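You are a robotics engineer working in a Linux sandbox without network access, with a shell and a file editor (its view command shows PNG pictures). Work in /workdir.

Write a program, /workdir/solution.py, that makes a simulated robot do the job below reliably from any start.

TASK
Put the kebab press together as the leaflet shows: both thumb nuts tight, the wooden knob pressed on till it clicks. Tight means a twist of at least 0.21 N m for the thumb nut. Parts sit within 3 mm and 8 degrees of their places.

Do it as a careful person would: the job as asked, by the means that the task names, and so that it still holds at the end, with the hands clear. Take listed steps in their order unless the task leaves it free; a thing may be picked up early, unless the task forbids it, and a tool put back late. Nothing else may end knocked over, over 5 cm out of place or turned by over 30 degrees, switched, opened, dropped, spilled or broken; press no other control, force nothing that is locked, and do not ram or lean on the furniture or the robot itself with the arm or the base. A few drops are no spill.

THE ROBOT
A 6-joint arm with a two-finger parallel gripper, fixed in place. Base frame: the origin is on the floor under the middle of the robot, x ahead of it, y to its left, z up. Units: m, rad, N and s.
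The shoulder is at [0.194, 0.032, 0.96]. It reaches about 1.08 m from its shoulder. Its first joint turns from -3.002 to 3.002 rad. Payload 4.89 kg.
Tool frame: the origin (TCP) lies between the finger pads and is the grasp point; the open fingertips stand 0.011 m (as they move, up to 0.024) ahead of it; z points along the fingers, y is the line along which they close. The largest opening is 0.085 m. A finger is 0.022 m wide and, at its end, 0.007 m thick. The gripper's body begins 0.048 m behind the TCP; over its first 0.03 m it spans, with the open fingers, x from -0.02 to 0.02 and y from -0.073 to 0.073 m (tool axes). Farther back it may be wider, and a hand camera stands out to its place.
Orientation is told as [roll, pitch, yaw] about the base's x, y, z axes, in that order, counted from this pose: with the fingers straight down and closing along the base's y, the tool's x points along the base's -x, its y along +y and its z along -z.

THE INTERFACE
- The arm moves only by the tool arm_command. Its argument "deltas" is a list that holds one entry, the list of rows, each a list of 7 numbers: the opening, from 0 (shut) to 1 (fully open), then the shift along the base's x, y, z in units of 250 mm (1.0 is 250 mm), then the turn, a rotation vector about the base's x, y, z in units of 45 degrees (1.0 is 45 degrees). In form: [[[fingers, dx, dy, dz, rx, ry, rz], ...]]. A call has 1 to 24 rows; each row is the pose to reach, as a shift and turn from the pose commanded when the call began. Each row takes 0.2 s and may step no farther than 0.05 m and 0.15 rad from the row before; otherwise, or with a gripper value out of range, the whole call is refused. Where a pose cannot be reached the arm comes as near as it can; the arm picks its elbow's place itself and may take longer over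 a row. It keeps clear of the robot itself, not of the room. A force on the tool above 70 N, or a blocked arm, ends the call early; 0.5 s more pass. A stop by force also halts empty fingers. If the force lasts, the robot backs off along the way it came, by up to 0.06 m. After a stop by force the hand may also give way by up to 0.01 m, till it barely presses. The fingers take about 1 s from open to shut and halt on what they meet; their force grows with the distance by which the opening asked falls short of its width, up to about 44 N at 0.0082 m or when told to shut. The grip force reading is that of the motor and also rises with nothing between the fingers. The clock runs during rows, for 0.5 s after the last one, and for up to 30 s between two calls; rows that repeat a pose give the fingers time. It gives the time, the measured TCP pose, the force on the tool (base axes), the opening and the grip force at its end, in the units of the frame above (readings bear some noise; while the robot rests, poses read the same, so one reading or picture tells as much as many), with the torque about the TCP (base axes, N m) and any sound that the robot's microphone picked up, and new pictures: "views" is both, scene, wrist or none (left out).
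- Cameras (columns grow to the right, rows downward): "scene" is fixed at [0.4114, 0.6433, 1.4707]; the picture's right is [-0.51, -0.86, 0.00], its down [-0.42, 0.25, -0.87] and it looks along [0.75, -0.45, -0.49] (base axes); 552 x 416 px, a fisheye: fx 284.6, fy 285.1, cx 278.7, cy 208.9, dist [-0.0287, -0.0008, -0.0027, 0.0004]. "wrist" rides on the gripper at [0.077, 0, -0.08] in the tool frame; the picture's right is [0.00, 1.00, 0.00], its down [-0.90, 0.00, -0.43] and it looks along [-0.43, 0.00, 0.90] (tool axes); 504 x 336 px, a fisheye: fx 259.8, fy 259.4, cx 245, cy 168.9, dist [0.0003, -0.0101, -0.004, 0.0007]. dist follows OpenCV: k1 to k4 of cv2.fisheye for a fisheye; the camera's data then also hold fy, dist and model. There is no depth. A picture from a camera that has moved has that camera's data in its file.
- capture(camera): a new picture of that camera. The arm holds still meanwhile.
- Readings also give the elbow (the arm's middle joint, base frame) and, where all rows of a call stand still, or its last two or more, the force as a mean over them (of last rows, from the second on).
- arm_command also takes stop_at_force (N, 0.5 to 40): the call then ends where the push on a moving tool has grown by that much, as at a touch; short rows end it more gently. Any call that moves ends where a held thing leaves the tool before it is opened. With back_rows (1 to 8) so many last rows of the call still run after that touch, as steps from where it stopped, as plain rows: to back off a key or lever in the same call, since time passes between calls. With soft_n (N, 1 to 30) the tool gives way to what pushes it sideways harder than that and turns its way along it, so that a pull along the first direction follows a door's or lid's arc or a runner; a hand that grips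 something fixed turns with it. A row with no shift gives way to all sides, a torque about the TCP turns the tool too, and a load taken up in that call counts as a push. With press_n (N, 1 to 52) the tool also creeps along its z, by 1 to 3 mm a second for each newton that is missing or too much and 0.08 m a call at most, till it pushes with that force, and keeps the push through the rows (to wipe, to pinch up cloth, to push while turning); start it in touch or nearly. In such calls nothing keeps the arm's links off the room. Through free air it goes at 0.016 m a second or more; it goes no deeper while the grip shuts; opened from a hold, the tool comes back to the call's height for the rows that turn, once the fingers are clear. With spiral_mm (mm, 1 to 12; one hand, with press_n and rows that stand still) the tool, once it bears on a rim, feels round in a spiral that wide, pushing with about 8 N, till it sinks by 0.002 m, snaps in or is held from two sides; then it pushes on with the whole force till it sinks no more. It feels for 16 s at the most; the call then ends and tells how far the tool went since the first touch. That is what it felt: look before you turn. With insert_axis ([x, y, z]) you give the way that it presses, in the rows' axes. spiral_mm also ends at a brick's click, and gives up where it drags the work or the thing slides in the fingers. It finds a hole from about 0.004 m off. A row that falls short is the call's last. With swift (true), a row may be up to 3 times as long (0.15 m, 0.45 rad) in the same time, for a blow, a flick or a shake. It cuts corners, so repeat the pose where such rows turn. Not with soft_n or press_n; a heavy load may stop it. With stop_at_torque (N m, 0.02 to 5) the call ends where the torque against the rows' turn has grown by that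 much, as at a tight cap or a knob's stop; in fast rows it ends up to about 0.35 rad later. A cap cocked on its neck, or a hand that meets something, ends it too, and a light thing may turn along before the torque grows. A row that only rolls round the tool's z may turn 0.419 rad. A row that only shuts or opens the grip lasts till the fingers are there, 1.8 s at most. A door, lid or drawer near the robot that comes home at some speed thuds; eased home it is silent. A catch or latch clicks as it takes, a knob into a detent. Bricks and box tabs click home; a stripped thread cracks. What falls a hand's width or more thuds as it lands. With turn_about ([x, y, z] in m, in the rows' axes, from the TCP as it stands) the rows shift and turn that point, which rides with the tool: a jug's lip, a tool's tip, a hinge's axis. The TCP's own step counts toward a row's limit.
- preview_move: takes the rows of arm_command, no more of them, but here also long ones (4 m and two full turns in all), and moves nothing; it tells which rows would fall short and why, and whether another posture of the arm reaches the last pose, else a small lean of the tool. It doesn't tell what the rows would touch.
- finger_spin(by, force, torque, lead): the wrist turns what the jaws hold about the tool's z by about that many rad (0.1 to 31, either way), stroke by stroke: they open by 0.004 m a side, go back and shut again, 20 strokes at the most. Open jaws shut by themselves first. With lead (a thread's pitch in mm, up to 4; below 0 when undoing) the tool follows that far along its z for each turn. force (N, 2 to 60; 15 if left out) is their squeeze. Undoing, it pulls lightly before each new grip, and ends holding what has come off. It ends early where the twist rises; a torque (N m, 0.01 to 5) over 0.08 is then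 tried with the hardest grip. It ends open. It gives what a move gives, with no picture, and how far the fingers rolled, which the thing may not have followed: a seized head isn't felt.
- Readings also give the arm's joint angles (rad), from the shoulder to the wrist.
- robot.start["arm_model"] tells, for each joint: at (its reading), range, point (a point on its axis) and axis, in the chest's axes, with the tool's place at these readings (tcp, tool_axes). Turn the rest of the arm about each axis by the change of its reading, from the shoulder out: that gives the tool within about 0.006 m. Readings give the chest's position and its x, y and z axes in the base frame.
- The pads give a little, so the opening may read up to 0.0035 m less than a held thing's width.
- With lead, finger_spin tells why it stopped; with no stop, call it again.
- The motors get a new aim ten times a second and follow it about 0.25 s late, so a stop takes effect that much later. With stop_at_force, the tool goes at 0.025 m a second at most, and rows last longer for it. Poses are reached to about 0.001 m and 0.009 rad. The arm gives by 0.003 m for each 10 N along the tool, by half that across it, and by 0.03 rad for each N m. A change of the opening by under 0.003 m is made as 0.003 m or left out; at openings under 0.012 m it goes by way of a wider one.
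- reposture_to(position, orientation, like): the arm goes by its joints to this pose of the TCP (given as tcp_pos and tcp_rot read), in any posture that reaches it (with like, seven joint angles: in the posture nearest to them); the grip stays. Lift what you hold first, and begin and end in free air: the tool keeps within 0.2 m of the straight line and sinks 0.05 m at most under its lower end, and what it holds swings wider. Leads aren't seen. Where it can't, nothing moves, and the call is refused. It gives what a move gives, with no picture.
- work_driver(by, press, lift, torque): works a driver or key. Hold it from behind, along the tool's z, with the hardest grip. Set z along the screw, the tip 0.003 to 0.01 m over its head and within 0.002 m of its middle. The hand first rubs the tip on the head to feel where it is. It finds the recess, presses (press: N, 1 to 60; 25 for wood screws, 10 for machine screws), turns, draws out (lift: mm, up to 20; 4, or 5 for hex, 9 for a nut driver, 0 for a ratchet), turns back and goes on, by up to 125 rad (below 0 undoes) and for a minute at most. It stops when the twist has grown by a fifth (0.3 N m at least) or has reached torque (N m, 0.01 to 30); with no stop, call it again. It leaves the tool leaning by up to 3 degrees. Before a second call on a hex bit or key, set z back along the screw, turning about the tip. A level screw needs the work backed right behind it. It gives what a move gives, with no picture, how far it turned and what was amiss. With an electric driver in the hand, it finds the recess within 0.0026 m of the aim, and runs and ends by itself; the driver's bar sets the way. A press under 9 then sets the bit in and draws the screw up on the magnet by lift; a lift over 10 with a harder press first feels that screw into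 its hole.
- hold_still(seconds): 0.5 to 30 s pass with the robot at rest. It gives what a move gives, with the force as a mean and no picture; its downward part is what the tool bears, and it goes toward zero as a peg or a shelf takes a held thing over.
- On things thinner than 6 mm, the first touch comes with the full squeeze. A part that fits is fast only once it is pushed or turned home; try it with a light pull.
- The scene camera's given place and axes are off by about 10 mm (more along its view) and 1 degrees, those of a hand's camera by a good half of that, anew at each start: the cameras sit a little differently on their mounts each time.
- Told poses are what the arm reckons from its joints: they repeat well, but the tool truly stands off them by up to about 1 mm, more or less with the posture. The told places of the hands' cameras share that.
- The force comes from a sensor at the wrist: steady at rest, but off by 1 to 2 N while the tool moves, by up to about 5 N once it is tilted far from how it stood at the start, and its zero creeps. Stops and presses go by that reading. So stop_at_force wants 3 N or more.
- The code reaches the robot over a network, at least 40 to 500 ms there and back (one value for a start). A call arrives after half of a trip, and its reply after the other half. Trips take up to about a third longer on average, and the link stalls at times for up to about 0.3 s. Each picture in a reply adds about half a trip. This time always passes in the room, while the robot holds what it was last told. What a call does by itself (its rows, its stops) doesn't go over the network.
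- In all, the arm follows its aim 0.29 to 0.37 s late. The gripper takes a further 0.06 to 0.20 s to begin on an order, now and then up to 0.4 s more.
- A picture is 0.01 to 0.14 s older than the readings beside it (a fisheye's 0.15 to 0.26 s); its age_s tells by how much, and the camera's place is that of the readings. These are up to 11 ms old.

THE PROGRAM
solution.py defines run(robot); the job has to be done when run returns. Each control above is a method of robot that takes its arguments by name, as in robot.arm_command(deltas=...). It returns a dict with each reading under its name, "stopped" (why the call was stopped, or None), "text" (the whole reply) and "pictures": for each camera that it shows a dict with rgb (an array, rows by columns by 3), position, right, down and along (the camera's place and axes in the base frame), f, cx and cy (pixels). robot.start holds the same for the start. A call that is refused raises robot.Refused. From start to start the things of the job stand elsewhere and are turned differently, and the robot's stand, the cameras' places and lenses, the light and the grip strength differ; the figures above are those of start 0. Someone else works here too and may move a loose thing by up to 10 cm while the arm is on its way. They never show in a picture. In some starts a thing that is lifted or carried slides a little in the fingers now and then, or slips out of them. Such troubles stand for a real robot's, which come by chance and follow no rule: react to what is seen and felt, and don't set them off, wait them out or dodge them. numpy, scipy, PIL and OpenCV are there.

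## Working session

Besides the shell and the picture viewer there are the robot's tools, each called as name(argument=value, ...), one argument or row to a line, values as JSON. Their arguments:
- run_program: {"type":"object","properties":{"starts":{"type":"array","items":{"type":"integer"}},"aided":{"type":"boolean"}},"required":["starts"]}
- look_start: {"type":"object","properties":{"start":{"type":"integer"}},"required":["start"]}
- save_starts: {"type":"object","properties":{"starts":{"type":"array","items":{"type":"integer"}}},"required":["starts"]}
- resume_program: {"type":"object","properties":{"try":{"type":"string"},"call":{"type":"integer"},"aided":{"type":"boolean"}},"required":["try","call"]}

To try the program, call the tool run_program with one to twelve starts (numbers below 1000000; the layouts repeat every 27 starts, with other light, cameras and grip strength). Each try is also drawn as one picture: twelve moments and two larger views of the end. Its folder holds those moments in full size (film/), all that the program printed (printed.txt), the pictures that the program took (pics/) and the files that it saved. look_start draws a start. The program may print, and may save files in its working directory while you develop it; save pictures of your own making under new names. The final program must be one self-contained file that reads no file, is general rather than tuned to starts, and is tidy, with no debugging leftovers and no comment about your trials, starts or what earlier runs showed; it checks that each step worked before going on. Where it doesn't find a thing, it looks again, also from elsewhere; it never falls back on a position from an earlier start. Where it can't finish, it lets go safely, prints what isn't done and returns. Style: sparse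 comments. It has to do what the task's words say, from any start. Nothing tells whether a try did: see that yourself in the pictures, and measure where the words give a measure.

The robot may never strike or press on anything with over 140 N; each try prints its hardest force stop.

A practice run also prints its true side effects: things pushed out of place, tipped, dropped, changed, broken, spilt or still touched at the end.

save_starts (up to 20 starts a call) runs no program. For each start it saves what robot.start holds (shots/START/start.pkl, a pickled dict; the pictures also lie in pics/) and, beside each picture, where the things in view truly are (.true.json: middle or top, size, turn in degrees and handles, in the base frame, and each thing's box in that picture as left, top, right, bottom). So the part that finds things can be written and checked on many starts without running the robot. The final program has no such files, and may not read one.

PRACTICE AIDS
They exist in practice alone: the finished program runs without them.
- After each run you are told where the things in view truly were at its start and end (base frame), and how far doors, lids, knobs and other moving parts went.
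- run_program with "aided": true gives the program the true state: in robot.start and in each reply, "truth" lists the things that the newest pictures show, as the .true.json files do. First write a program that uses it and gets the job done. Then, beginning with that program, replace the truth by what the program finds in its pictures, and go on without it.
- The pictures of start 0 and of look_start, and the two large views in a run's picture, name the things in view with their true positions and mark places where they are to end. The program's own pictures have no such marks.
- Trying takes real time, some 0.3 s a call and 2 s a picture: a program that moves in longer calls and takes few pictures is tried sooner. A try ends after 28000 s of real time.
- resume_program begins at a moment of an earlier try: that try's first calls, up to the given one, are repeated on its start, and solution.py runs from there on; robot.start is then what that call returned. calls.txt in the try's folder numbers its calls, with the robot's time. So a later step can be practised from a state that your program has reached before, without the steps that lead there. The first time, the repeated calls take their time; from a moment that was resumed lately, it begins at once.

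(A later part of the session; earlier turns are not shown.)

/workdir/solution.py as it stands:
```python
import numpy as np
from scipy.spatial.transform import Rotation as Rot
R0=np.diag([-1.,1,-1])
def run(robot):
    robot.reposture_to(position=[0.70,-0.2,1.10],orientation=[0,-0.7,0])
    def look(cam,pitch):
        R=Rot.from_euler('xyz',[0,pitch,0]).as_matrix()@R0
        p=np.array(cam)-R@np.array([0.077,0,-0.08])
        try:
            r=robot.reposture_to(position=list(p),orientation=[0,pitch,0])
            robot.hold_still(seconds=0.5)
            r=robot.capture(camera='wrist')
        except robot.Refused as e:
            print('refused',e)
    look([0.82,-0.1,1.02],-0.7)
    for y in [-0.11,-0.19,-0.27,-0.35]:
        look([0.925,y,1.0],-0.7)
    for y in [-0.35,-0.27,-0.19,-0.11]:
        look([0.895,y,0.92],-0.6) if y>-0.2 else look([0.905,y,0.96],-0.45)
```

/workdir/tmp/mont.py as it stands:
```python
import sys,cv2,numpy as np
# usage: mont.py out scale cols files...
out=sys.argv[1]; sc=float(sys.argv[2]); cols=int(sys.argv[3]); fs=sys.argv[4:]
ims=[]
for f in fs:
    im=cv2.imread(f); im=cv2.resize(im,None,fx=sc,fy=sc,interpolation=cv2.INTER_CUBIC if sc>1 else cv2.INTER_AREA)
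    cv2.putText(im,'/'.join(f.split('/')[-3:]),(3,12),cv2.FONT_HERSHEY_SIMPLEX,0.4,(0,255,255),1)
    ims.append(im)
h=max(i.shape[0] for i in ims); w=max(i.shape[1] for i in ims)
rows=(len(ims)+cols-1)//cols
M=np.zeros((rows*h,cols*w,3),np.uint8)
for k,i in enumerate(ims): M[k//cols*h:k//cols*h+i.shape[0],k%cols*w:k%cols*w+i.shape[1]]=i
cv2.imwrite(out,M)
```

View /workdir/tmp/m.png

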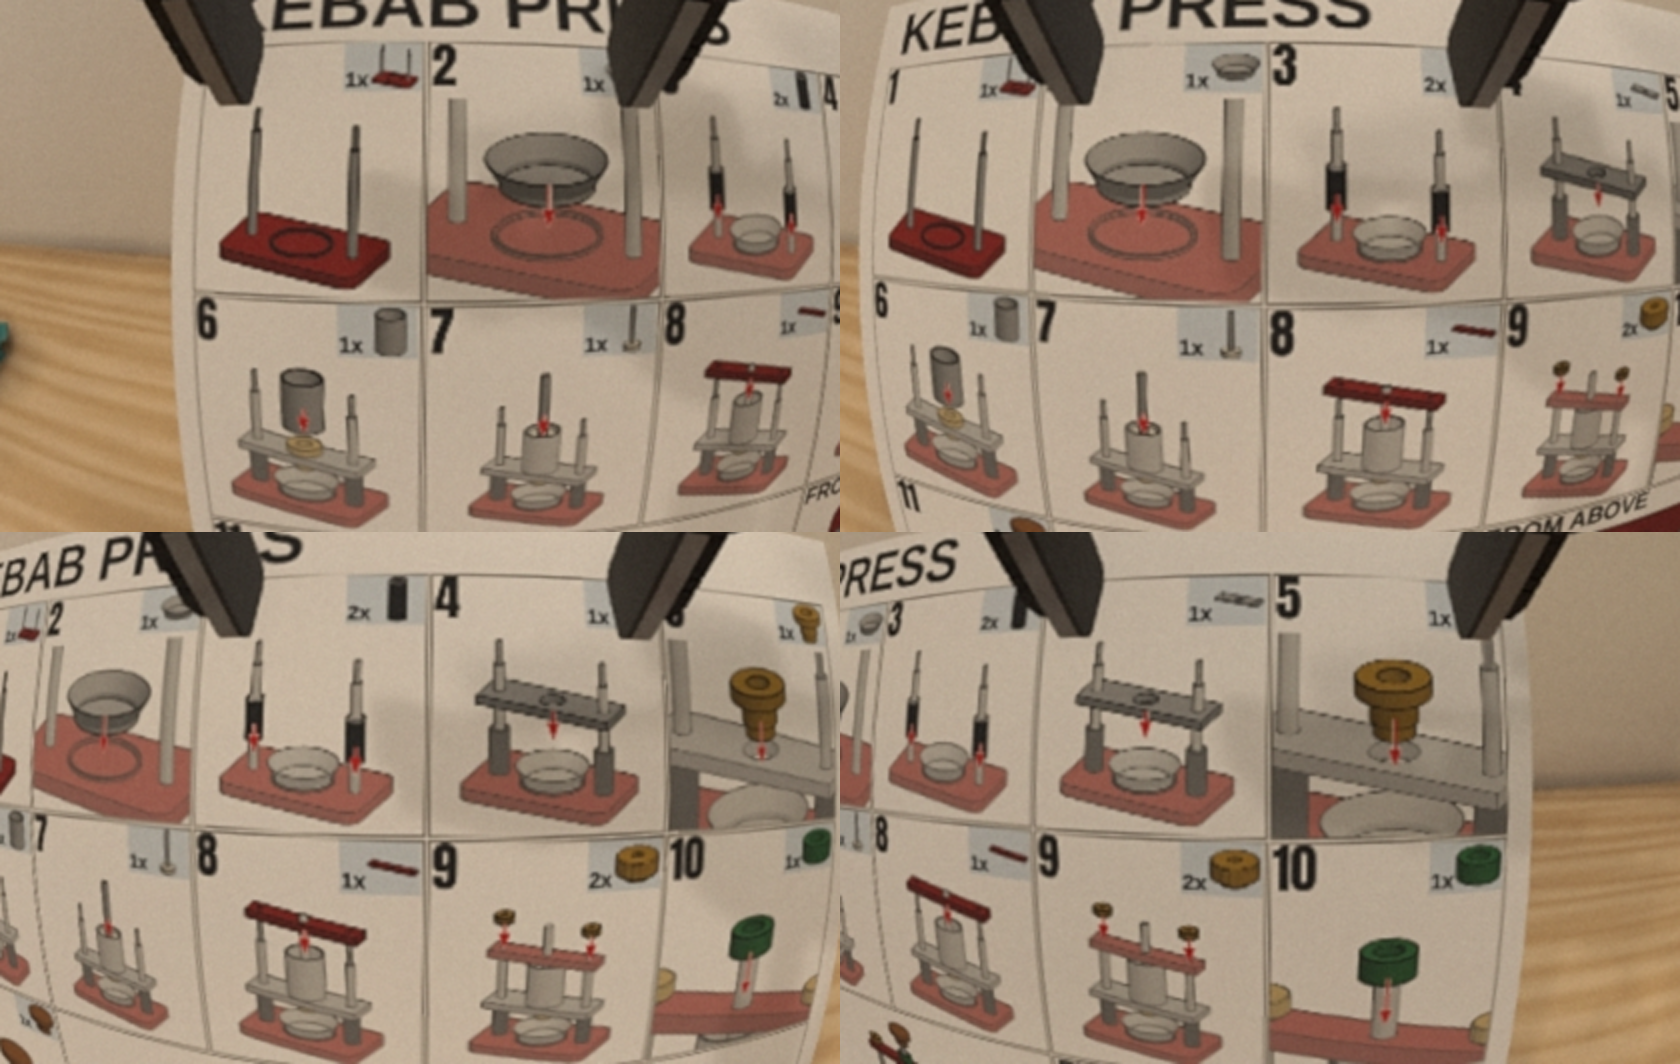

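View /workdir/tmp/m2.png

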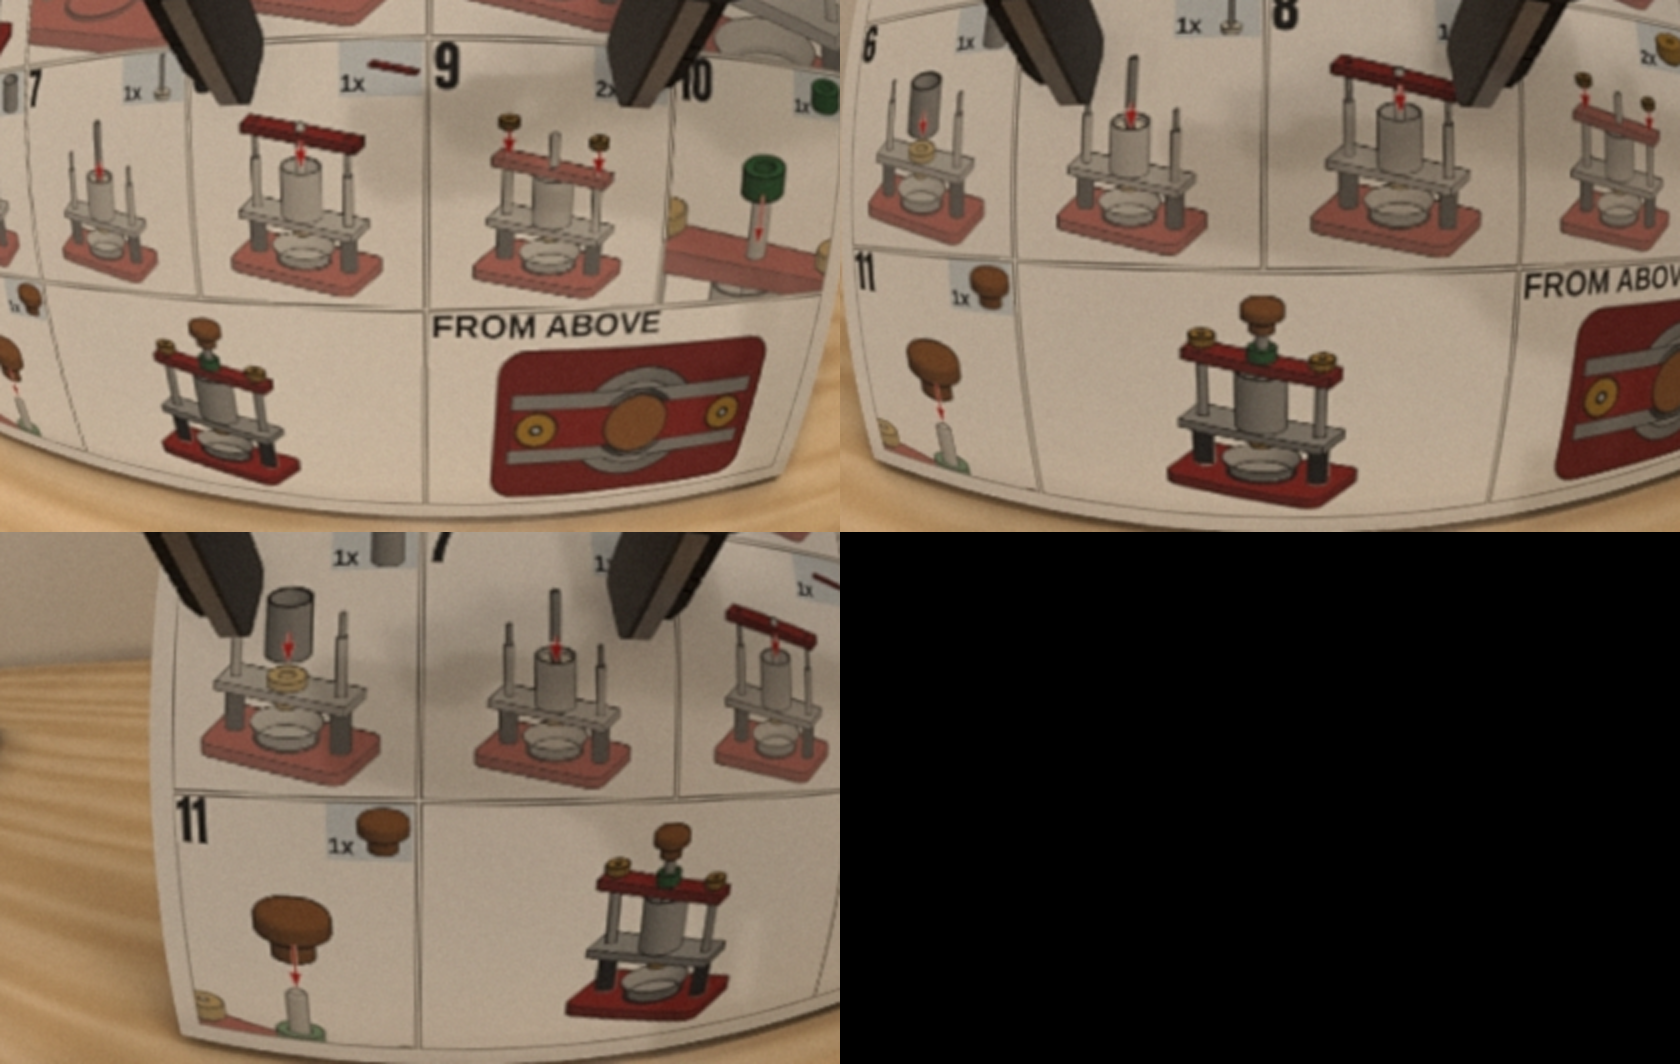

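```bash
cd /workdir; python3 - <<'EOF'
import cv2,numpy as np,pickle,json
ims=[]
for s in range(27):
    d=pickle.load(open(f'shots/{s}/start.pkl','rb'))
    im=d['pictures']['scene']['rgb'][:,:,::-1].copy()
    im=cv2.resize(im,(320,241),interpolation=cv2.INTER_AREA)
    cv2.putText(im,str(s),(3,15),cv2.FONT_HERSHEY_SIMPLEX,0.6,(0,255,255),2)
    ims.append(im)
    w=d['pictures']['wrist']
    if s<10: print(s,d['pictures']['scene']['rgb'].shape,w['rgb'].shape,w['f'],w['cx'],w['cy'],w['dist'],w['position']-np.array(d['tcp_pos']),w['along'],d['arm_model']['point'][0],d['chest position'])
ims+=[ims[0]*0]*3
cv2.imwrite('tmp/m.png',np.vstack([np.hstack(ims[i:i+5]) for i in range(0,30,5)]))
EOF
```

```text
0 (416, 552, 3) (336, 504, 3) 259.8 245.0 168.9 [ 0.0003 -0.0101 -0.004   0.0007] [-0.076   0.0006  0.08  ] [ 0.4305 -0.0025 -0.9027] [0.06, 0.0, 0.0] [0.0001, -0.0, 0.96]
1 (416, 552, 3) (336, 504, 3) 259.8 245.0 168.9 [ 0.0003 -0.0101 -0.004   0.0007] [-0.0776 -0.0007  0.0801] [ 4.303e-01  3.000e-04 -9.026e-01] [0.06, 0.0, 0.0] [-0.0, 0.0001, 0.96]
2 (416, 552, 3) (336, 504, 3) 259.8 245.0 168.9 [ 0.0003 -0.0101 -0.004   0.0007] [-0.076  -0.0006  0.0803] [ 4.314e-01 -5.000e-04 -9.022e-01] [0.06, 0.0, 0.0] [0.0001, 0.0, 0.96]
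3 (416, 552, 3) (336, 504, 3) 259.8 245.0 168.9 [ 0.0003 -0.0101 -0.004   0.0007] [-0.076   0.0007  0.08  ] [ 0.4311  0.0018 -0.9023] [0.06, 0.0, 0.0] [-0.0001, -0.0001, 0.96]
4 (416, 552, 3) (336, 504, 3) 259.8 245.0 168.9 [ 0.0003 -0.0101 -0.004   0.0007] [-0.077  -0.0011  0.0798] [ 0.4301  0.0014 -0.9028] [0.06, 0.0, 0.0] [-0.0, -0.0, 0.9599]
5 (416, 552, 3) (336, 504, 3) 259.8 245.0 168.9 [ 0.0003 -0.0101 -0.004   0.0007] [-0.0764  0.0006  0.0799] [ 4.313e-01  5.000e-04 -9.022e-01] [0.06, 0.0, 0.0] [-0.0001, -0.0001, 0.9601]
6 (416, 552, 3) (336, 504, 3) 259.8 245.0 168.9 [ 0.0003 -0.0101 -0.004   0.0007] [-0.0779 -0.0002  0.08  ] [ 4.316e-01 -4.000e-04 -9.020e-01] [0.06, 0.0, 0.0] [0.0001, 0.0, 0.96]
7 (416, 552, 3) (336, 504, 3) 259.8 245.0 168.9 [ 0.0003 -0.0101 -0.004   0.0007] [-7.60e-02 -1.00e-04  8.01e-02] [ 4.303e-01 -5.000e-04 -9.027e-01] [0.06, 0.0, 0.0] [0.0001, 0.0001, 0.9601]
8 (416, 552, 3) (336, 504, 3) 259.8 245.0 168.9 [ 0.0003 -0.0101 -0.004   0.0007] [-0.0775  0.0012  0.0804] [ 4.309e-01  1.000e-04 -9.025e-01] [0.06, 0.0, 0.0] [-0.0001, -0.0, 0.96]
9 (416, 552, 3) (336, 504, 3) 259.8 245.0 168.9 [ 0.0003 -0.0101 -0.004   0.0007] [-0.0762  0.0008  0.0801] [ 0.4299  0.0022 -0.9029] [0.06, 0.0, 0.0] [0.0001, 0.0001, 0.96]
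```

View /workdir/tmp/m.png

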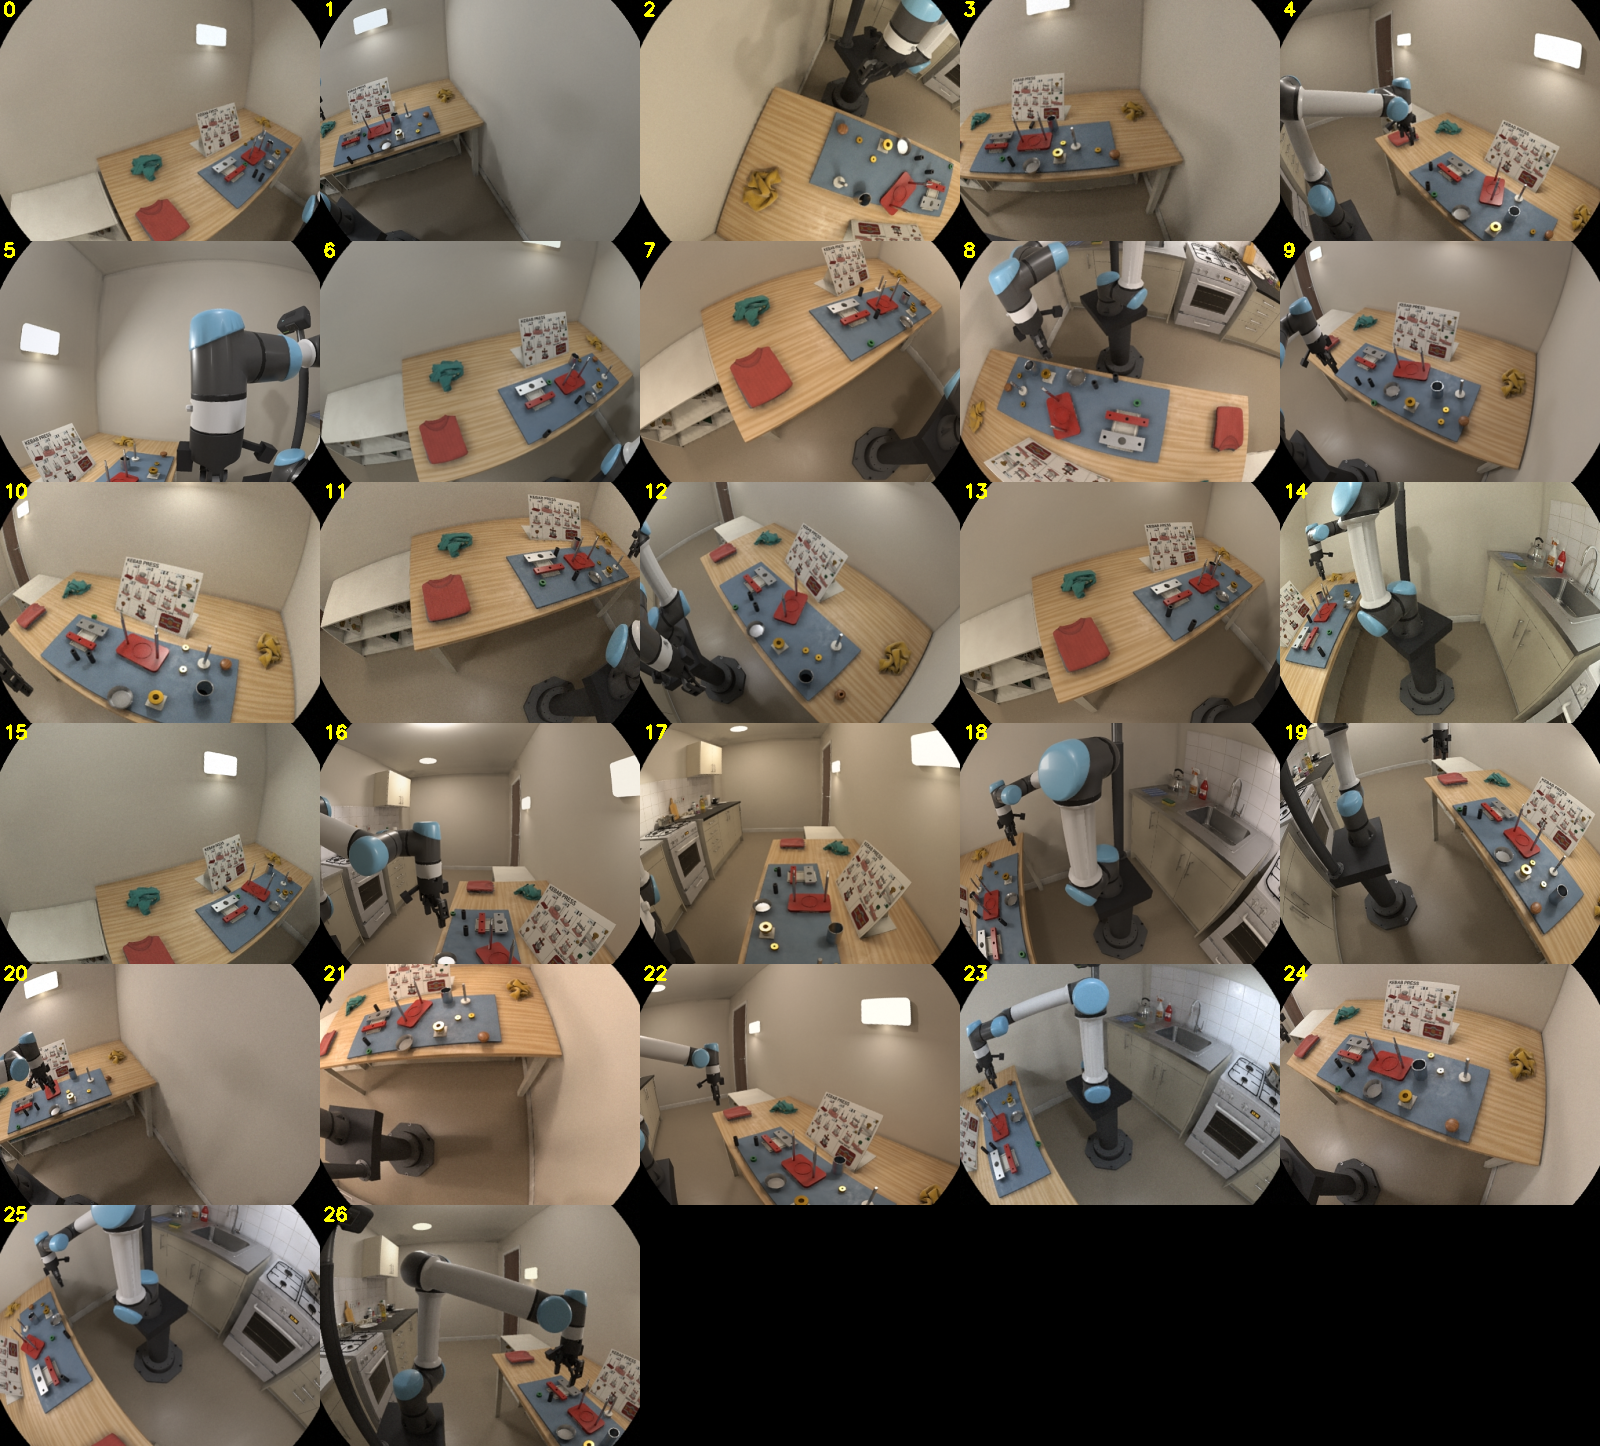

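```bash
cd /workdir; python3 - <<'EOF'
import cv2,numpy as np,pickle,json
ims=[]
for s,(x0,y0) in [(5,(270,220)),(16,(90,160)),(26,(320,170)),(8,(20,40))]:
    d=pickle.load(open(f'shots/{s}/start.pkl','rb'))
    im=d['pictures']['scene']['rgb'][:,:,::-1].copy()
    im=(255*(im/255.)**0.6).astype(np.uint8)
    ims.append(cv2.resize(im[y0:y0+196,x0:x0+200],None,fx=3,fy=3,interpolation=cv2.INTER_CUBIC))
cv2.imwrite('tmp/m.png',np.vstack([np.hstack(ims[i:i+2]) for i in (0,2)]))
EOF
```

```text
(no output)
```

View /workdir/tmp/m.png

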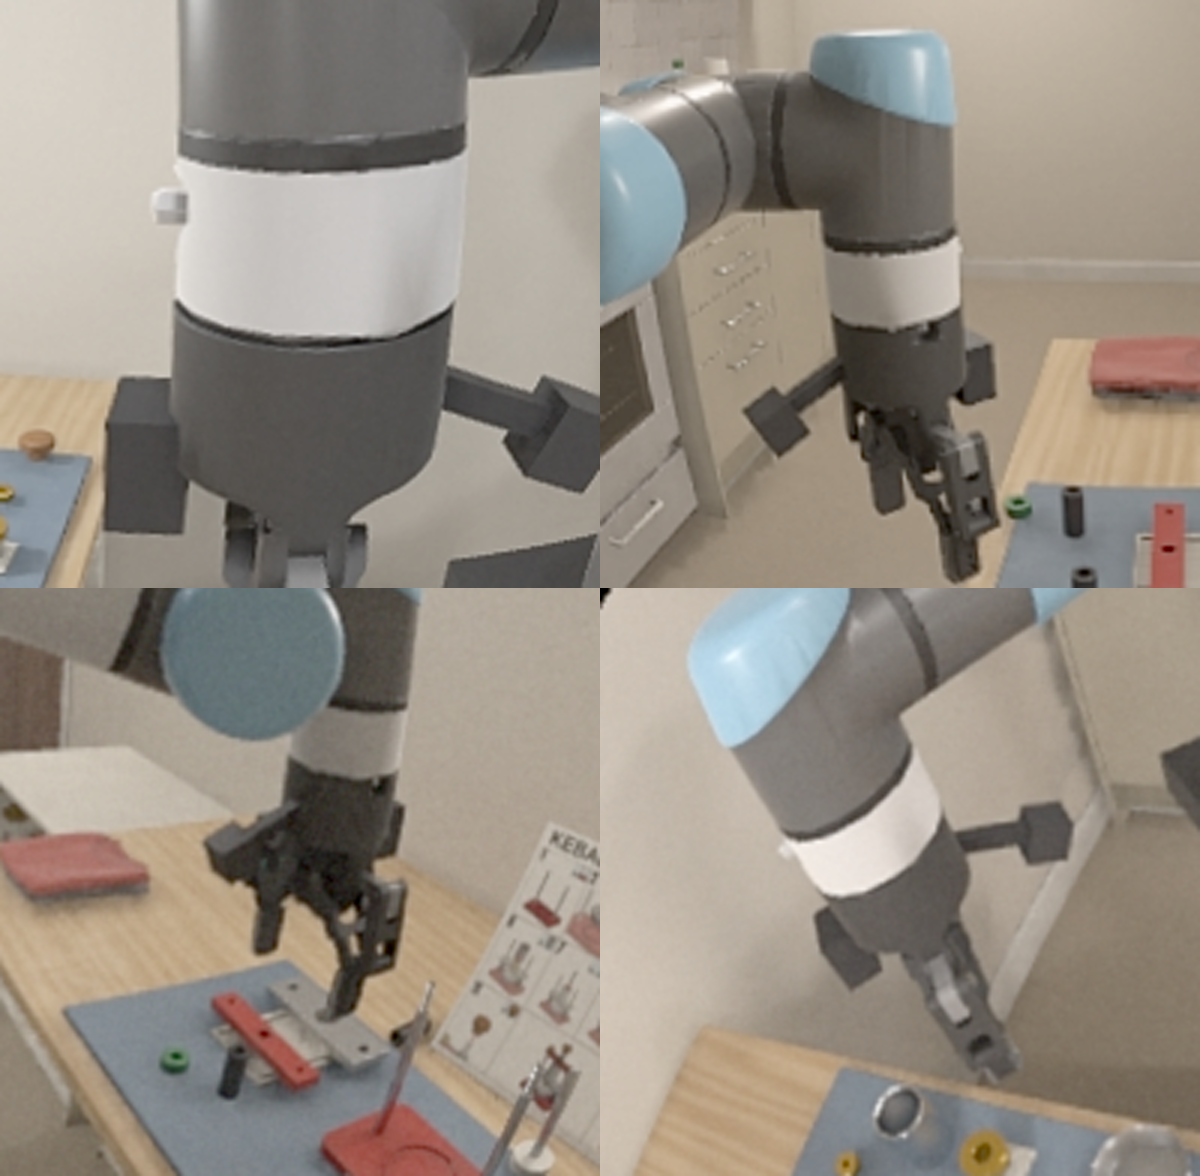

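```bash
cd /workdir; mkdir -p dev; cat > dev/base.py <<'EOF'
import numpy as np, cv2, pickle
from scipy.spatial.transform import Rotation as Rot
R0=np.diag([-1.,1,-1])
CAMP=np.array([0.077,0,-0.08])
_a=np.radians(25.5)
CAMR=np.array([[0,1,0],[-np.cos(_a),0,-np.sin(_a)],[-np.sin(_a),0,np.cos(_a)]]).T
def ori(yaw,pitch=0,roll=0):
    return Rot.from_euler('xyz',[roll,pitch,yaw]).as_matrix()@R0
class Arm:
    def __init__(s,robot):
        s.r=robot; s.upd(robot.start); s.open=min(1,robot.start['width']/0.085)
    def upd(s,r):
        s.last=r
        s.p=np.array(r['tcp_pos']); s.R=Rot.from_euler('xyz',r['tcp_rot']).as_matrix()@R0
        return r
    def rows(s,p,R,step=0.04,still=2,rstep=0.14):
        d=np.array(p)-s.p; w=Rot.from_matrix(R@s.R.T).as_rotvec()
        n=max(1,int(np.ceil(max(np.linalg.norm(d)/step,np.linalg.norm(w)/rstep))))
        return d,w,n
    def go(s,p,R=None,step=0.04,still=2,rstep=0.14,**kw):
        R=s.R if R is None else R
        while True:
            d,w,n=s.rows(p,R,step,still,rstep)
            m=min(n,24-still)
            rows=[[s.open,*(d*k/n/0.25),*(w*k/n/(np.pi/4))] for k in range(1,m+1)]
            if m==n: rows+=[rows[-1]]*still
            k2={k:v for k,v in kw.items() if m==n or k!='views'}
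            r=s.upd(s.r.arm_command(deltas=[[[float(x) for x in q] for q in rows]],**k2))
            if m==n or r['stopped']: return r
    def jump(s,p,R):
        e=Rot.from_matrix(R@R0.T).as_euler('xyz')
        return s.upd(s.r.reposture_to(position=[float(x) for x in p],orientation=[float(x) for x in e]))
    def grip(s,w,n=3,**kw):
        s.open=float(np.clip(w/0.085,0,1))
        return s.upd(s.r.arm_command(deltas=[[[s.open,0,0,0,0,0,0]]*n],**kw))
    def snap(s,tag=''):
        r=s.upd(s.r.arm_command(deltas=[[[s.open,0,0,0,0,0,0]]],views='wrist'))
        print('SNAP',tag,r['tcp_pos'],r['tcp_rot'],r['width'],r['force'])
        return r
    def look(s,t,dist,yaw,pitch,tag=''):
        R=ori(yaw,pitch)
        c=np.array(t)-dist*(R@CAMR)[:,2]
        p=c-R@CAMP
        try:
            s.jump(p,R)
        except s.r.Refused as e:
            print('refused',tag,e); return
        return s.snap(tag)
EOF
cat dev/base.py > solution.py; cat >> solution.py <<'EOF'
def run(robot):
    a=Arm(robot)
    print(a.grip(0.085)['text'])
    def up():
        a.go([a.p[0],a.p[1],max(a.p[2],1.0)])
    a.jump([0.6,-0.3,1.08],ori(0))
    # stand, several yaws
    for yaw,pitch,dist in [(0,0,0.3),(0,0.44,0.3),(-1.57,0.44,0.3),(-1.57,0,0.3),(-3.0,0,0.3),(1.2,0,0.3),(1.57,0.3,0.3)]:
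        a.look([0.753,-0.302,0.85],dist,yaw,pitch,'stand')
    for y in (-0.232,-0.372):
        a.look([0.753,y,0.94],0.15,0,0,'post'); up()
        a.look([0.753,y,0.92],0.15,0,-0.8,'postside'); up()
    a.look([0.753,-0.302,0.79],0.22,0,-0.6,'base'); up()
    for name,t in [('dish',[0.611,-0.302,0.77]),('spacer',[0.585,-0.136,0.80]),('yoke',[0.822,-0.041,0.778]),('bar',[0.727,-0.042,0.778]),('collar',[0.741,-0.169,0.77]),('nozzle',[0.623,-0.462,0.79]),('barrel',[0.717,-0.473,0.82]),('knob',[0.573,-0.595,0.78]),('piston',[0.843,-0.559,0.85]),('nut',[0.877,-0.363,0.765])]:
        if name in('collar',):
            a.look(t,0.17,-1.57,0,name); up(); continue
        if name in('nut',):
            a.look(t,0.17,1.3,0,name); up(); continue
        a.look(t,0.16,0,0,name); up()
        if name in('dish','spacer','nozzle','knob','piston','bar'):
            a.look(t,0.16,0,-0.65,name+'side'); up()
    a.go([0.6,-0.1,1.05],ori(0))
    for w in (0.06,0.05,0.03,0.012,0):
        a.grip(w,6); a.snap('w')
EOF
```

```text
(no output)
```

run_program(
  starts=[0],
)

```text
start 0: the program ran to its end; ended at 138 s after 88 calls; force stops 0; side effects: none; picture: runs/007_start0/film.png
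truly, at the start (base frame, m): press stand middle [0.753, -0.302, 0.849], turned -90.0 degrees; steel dish middle [0.611, -0.302, 0.764], turned -90.0 degrees; black spacer middle [0.634, -0.131, 0.781], turned 136.0 degrees; black spacer middle [0.585, -0.136, 0.781], turned 95.0 degrees; wide yoke middle [0.822, -0.041, 0.772], turned -90.0 degrees; brass nozzle middle [0.623, -0.462, 0.78], turned -90.0 degrees; steel barrel middle [0.717, -0.473, 0.789], turned -156.0 degrees; white piston middle [0.843, -0.559, 0.814], turned 100.0 degrees; red crossbar middle [0.727, -0.042, 0.773], turned -90.0 degrees; green collar middle [0.741, -0.169, 0.76], turned -160.0 degrees; thumb nut middle [0.877, -0.363, 0.76], turned 124.0 degrees; thumb nut middle [0.886, -0.479, 0.76], turned 50.0 degrees; wooden knob middle [0.573, -0.595, 0.77], turned 101.0 degrees; white nozzle holder middle [0.623, -0.462, 0.765], turned -90.0 degrees
truly, at the end (base frame, m): press stand middle [0.753, -0.302, 0.849], turned -90.0 degrees; steel dish middle [0.611, -0.302, 0.764], turned -90.0 degrees; black spacer middle [0.634, -0.131, 0.781], turned 136.0 degrees; black spacer middle [0.585, -0.136, 0.781], turned 95.0 degrees; wide yoke middle [0.822, -0.041, 0.772], turned -90.0 degrees; brass nozzle middle [0.623, -0.462, 0.78], turned -90.0 degrees; steel barrel middle [0.717, -0.473, 0.789], turned -156.0 degrees; white piston middle [0.843, -0.559, 0.814], turned 100.0 degrees; red crossbar middle [0.727, -0.042, 0.773], turned -90.0 degrees; green collar middle [0.741, -0.169, 0.76], turned -160.0 degrees; thumb nut middle [0.877, -0.363, 0.76], turned 124.0 degrees; thumb nut middle [0.886, -0.479, 0.76], turned 50.0 degrees; wooden knob middle [0.573, -0.595, 0.77],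 turned 101.0 degrees; white plate rest middle [0.777, -0.041, 0.759], turned -90.0 degrees; blue prep board middle [0.723, -0.302, 0.746], turned -90.0 degrees
0.442, -1.572] 0.0852 [1.0, 1.2, -0.4]
SNAP stand [0.7531, -0.2496, 1.0412] [-0.002, 0.003, -1.569] 0.0852 [-0.3, 0.3, -0.1]
SNAP stand [0.805, -0.2947, 1.0409] [-0.004, -0.002, -2.997] 0.0852 [-0.8, 0.4, 0.1]
SNAP stand [0.7343, -0.3506, 1.0406] [0.0, 0.0, 1.199] 0.0852 [-0.1, 0.8, -0.1]
SNAP stand [0.7537, -0.2952, 1.0479] [0.0, 0.298, 1.569] 0.0852 [-0.3, -0.7, 0.2]
SNAP post [0.7655, -0.232, 0.9954] [-0.002, 0.002, -0.002] 0.0852 [-0.4, 0.2, 0.5]
SNAP postside [0.7218, -0.2322, 0.9678] [-0.004, -0.796, 0.0] 0.0852 [0.9, 0.0, 0.0]
SNAP post [0.7654, -0.3718, 0.9951] [-0.003, 0.002, -0.002] 0.0852 [-0.5, 0.5, 0.3]
SNAP postside [0.7224, -0.3719, 0.9677] [0.005, -0.801, -0.007] 0.0852 [0.9, 0.2, 0.5]
SNAP base [0.6714, -0.3021, 0.8779] [0.0, -0.6, -0.002] 0.0852 [0.5, -0.1, 0.5]
SNAP dish [0.6195, -0.302, 0.8345] [0.002, 0.002, 0.002] 0.0852 [-0.1, 0.4, -0.1]
SNAP dishside [0.5789, -0.3024, 0.8262] [-0.002, -0.651, -0.002] 0.0852 [1.0, 0.1, 0.7]
SNAP spacer [0.5932, -0.1356, 0.8646] [0.003, 0.002, -0.004] 0.0852 [-0.2, 0.4, 0.2]
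SNAP spacerside [0.5527, -0.1361, 0.8565] [0.003, -0.648, -0.004] 0.0852 [0.5, -0.2, 0.5]
SNAP yoke [0.8303, -0.0414, 0.8424] [0.0, -0.003, -0.006] 0.0852 [-0.3, 0.2, 0.2]
SNAP bar [0.7352, -0.0419, 0.8426] [0.0, -0.003, -0.005] 0.0852 [-0.3, 0.6, -0.3]
SNAP barside [0.6939, -0.0421, 0.8345] [-0.003, -0.649, 0.0] 0.0852 [0.6, 0.0, 0.5]
SNAP collar [0.7415, -0.173, 0.8435] [0.0, 0.001, -1.567] 0.0852 [-0.4, 0.7, 0.3]
SNAP nozzle [0.6307, -0.462, 0.8543] [-0.002, 0.0, 0.0] 0.0852 [0.0, 0.7, 0.7]
SNAP nozzleside [0.5908, -0.4623, 0.8458] [0.002, -0.646, -0.005] 0.0852 [0.8, -0.1, 0.4]
SNAP barrel [0.7257, -0.4734, 0.8845] [-0.002, -0.002, 0.0] 0.0852 [-0.6, 0.3, 0.6]
SNAP knob [0.581, -0.5953, 0.8443] [-0.002, -0.002, 0.0] 0.0852 [0.3, -0.1, 0.1]
SNAP knobside [0.5407, -0.5947, 0.8363] [0.0, -0.65, 0.005] 0.0852 [1.1, -0.3, 0.7]
refused piston it found no way there; nothing moved
SNAP pistonside [0.8105, -0.5596, 0.906] [-0.002, -0.651, 0.002] 0.0852 [1.0, 0.2, 0.5]
SNAP nut [0.8779, -0.3589, 0.8381] [0.003, 0.0, 1.299] 0.0852 [-0.3, 0.0, 0.5]
SNAP w [0.5995, -0.1005, 1.0499] [0.005, -0.002, 0.002] 0.0605 [0.5, -0.2, 0.6]
SNAP w [0.5995, -0.1005, 1.0499] [0.005, -0.002, 0.002] 0.0504 [0.1, -0.2, 0.9]
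SNAP w [0.5995, -0.1005, 1.0499] [0.005, -0.002, 0.002] 0.0305 [0.5, -0.1, 0.5]
SNAP w [0.5995, -0.1005, 1.0499] [0.005, -0.002, 0.002] 0.0125 [0.5, -0.2, 0.6]
SNAP w [0.5995, -0.1005, 1.0499] [0.005, -0.002, 0.002] 0.0 [0.2, -0.3, 0.6]
```

```bash
cd /workdir; head -14 runs/007_start0/printed.txt; fs=($(ls runs/007_start0/pics/*wrist.png)); echo ${#fs[@]}; python3 tmp/mont.py tmp/m.png 1 3 ${fs[@]:1:12}; python3 tmp/mont.py tmp/m2.png 1 3 ${fs[@]:13:15}
```

```text
clock: 1.3
tcp_pos: [0.3155, -0.499, 1.0453]
tcp_rot: [-0.004, 0.0, 0.002]
force: [-0.2, 0.3, 0.3]
mean force: [0.01, -0.01, 0.01]
moment: [-0.04, -0.02, 0.0]
width: 0.0852
grasp_force: 0.0
joint angles: [-1.339, 0.148, 0.0, 1.663, 1.815, 1.571, -1.34]
elbow: [0.081, -0.06, 1.3798]
joints allow a turn about the tool's z of: [4.363, -1.571]
chest position: [0.0001, -0.0, 0.96]
chest axes: [[1.0, 0.0, 0.0], [0.0, 1.0, 0.0], [0.0, 0.0, 1.0]]
SNAP stand [0.7006, -0.3024, 1.0407] [-0.002, -0.002, 0.002] 0.0852 [-0.2, 0.1, 0.7]
32
```

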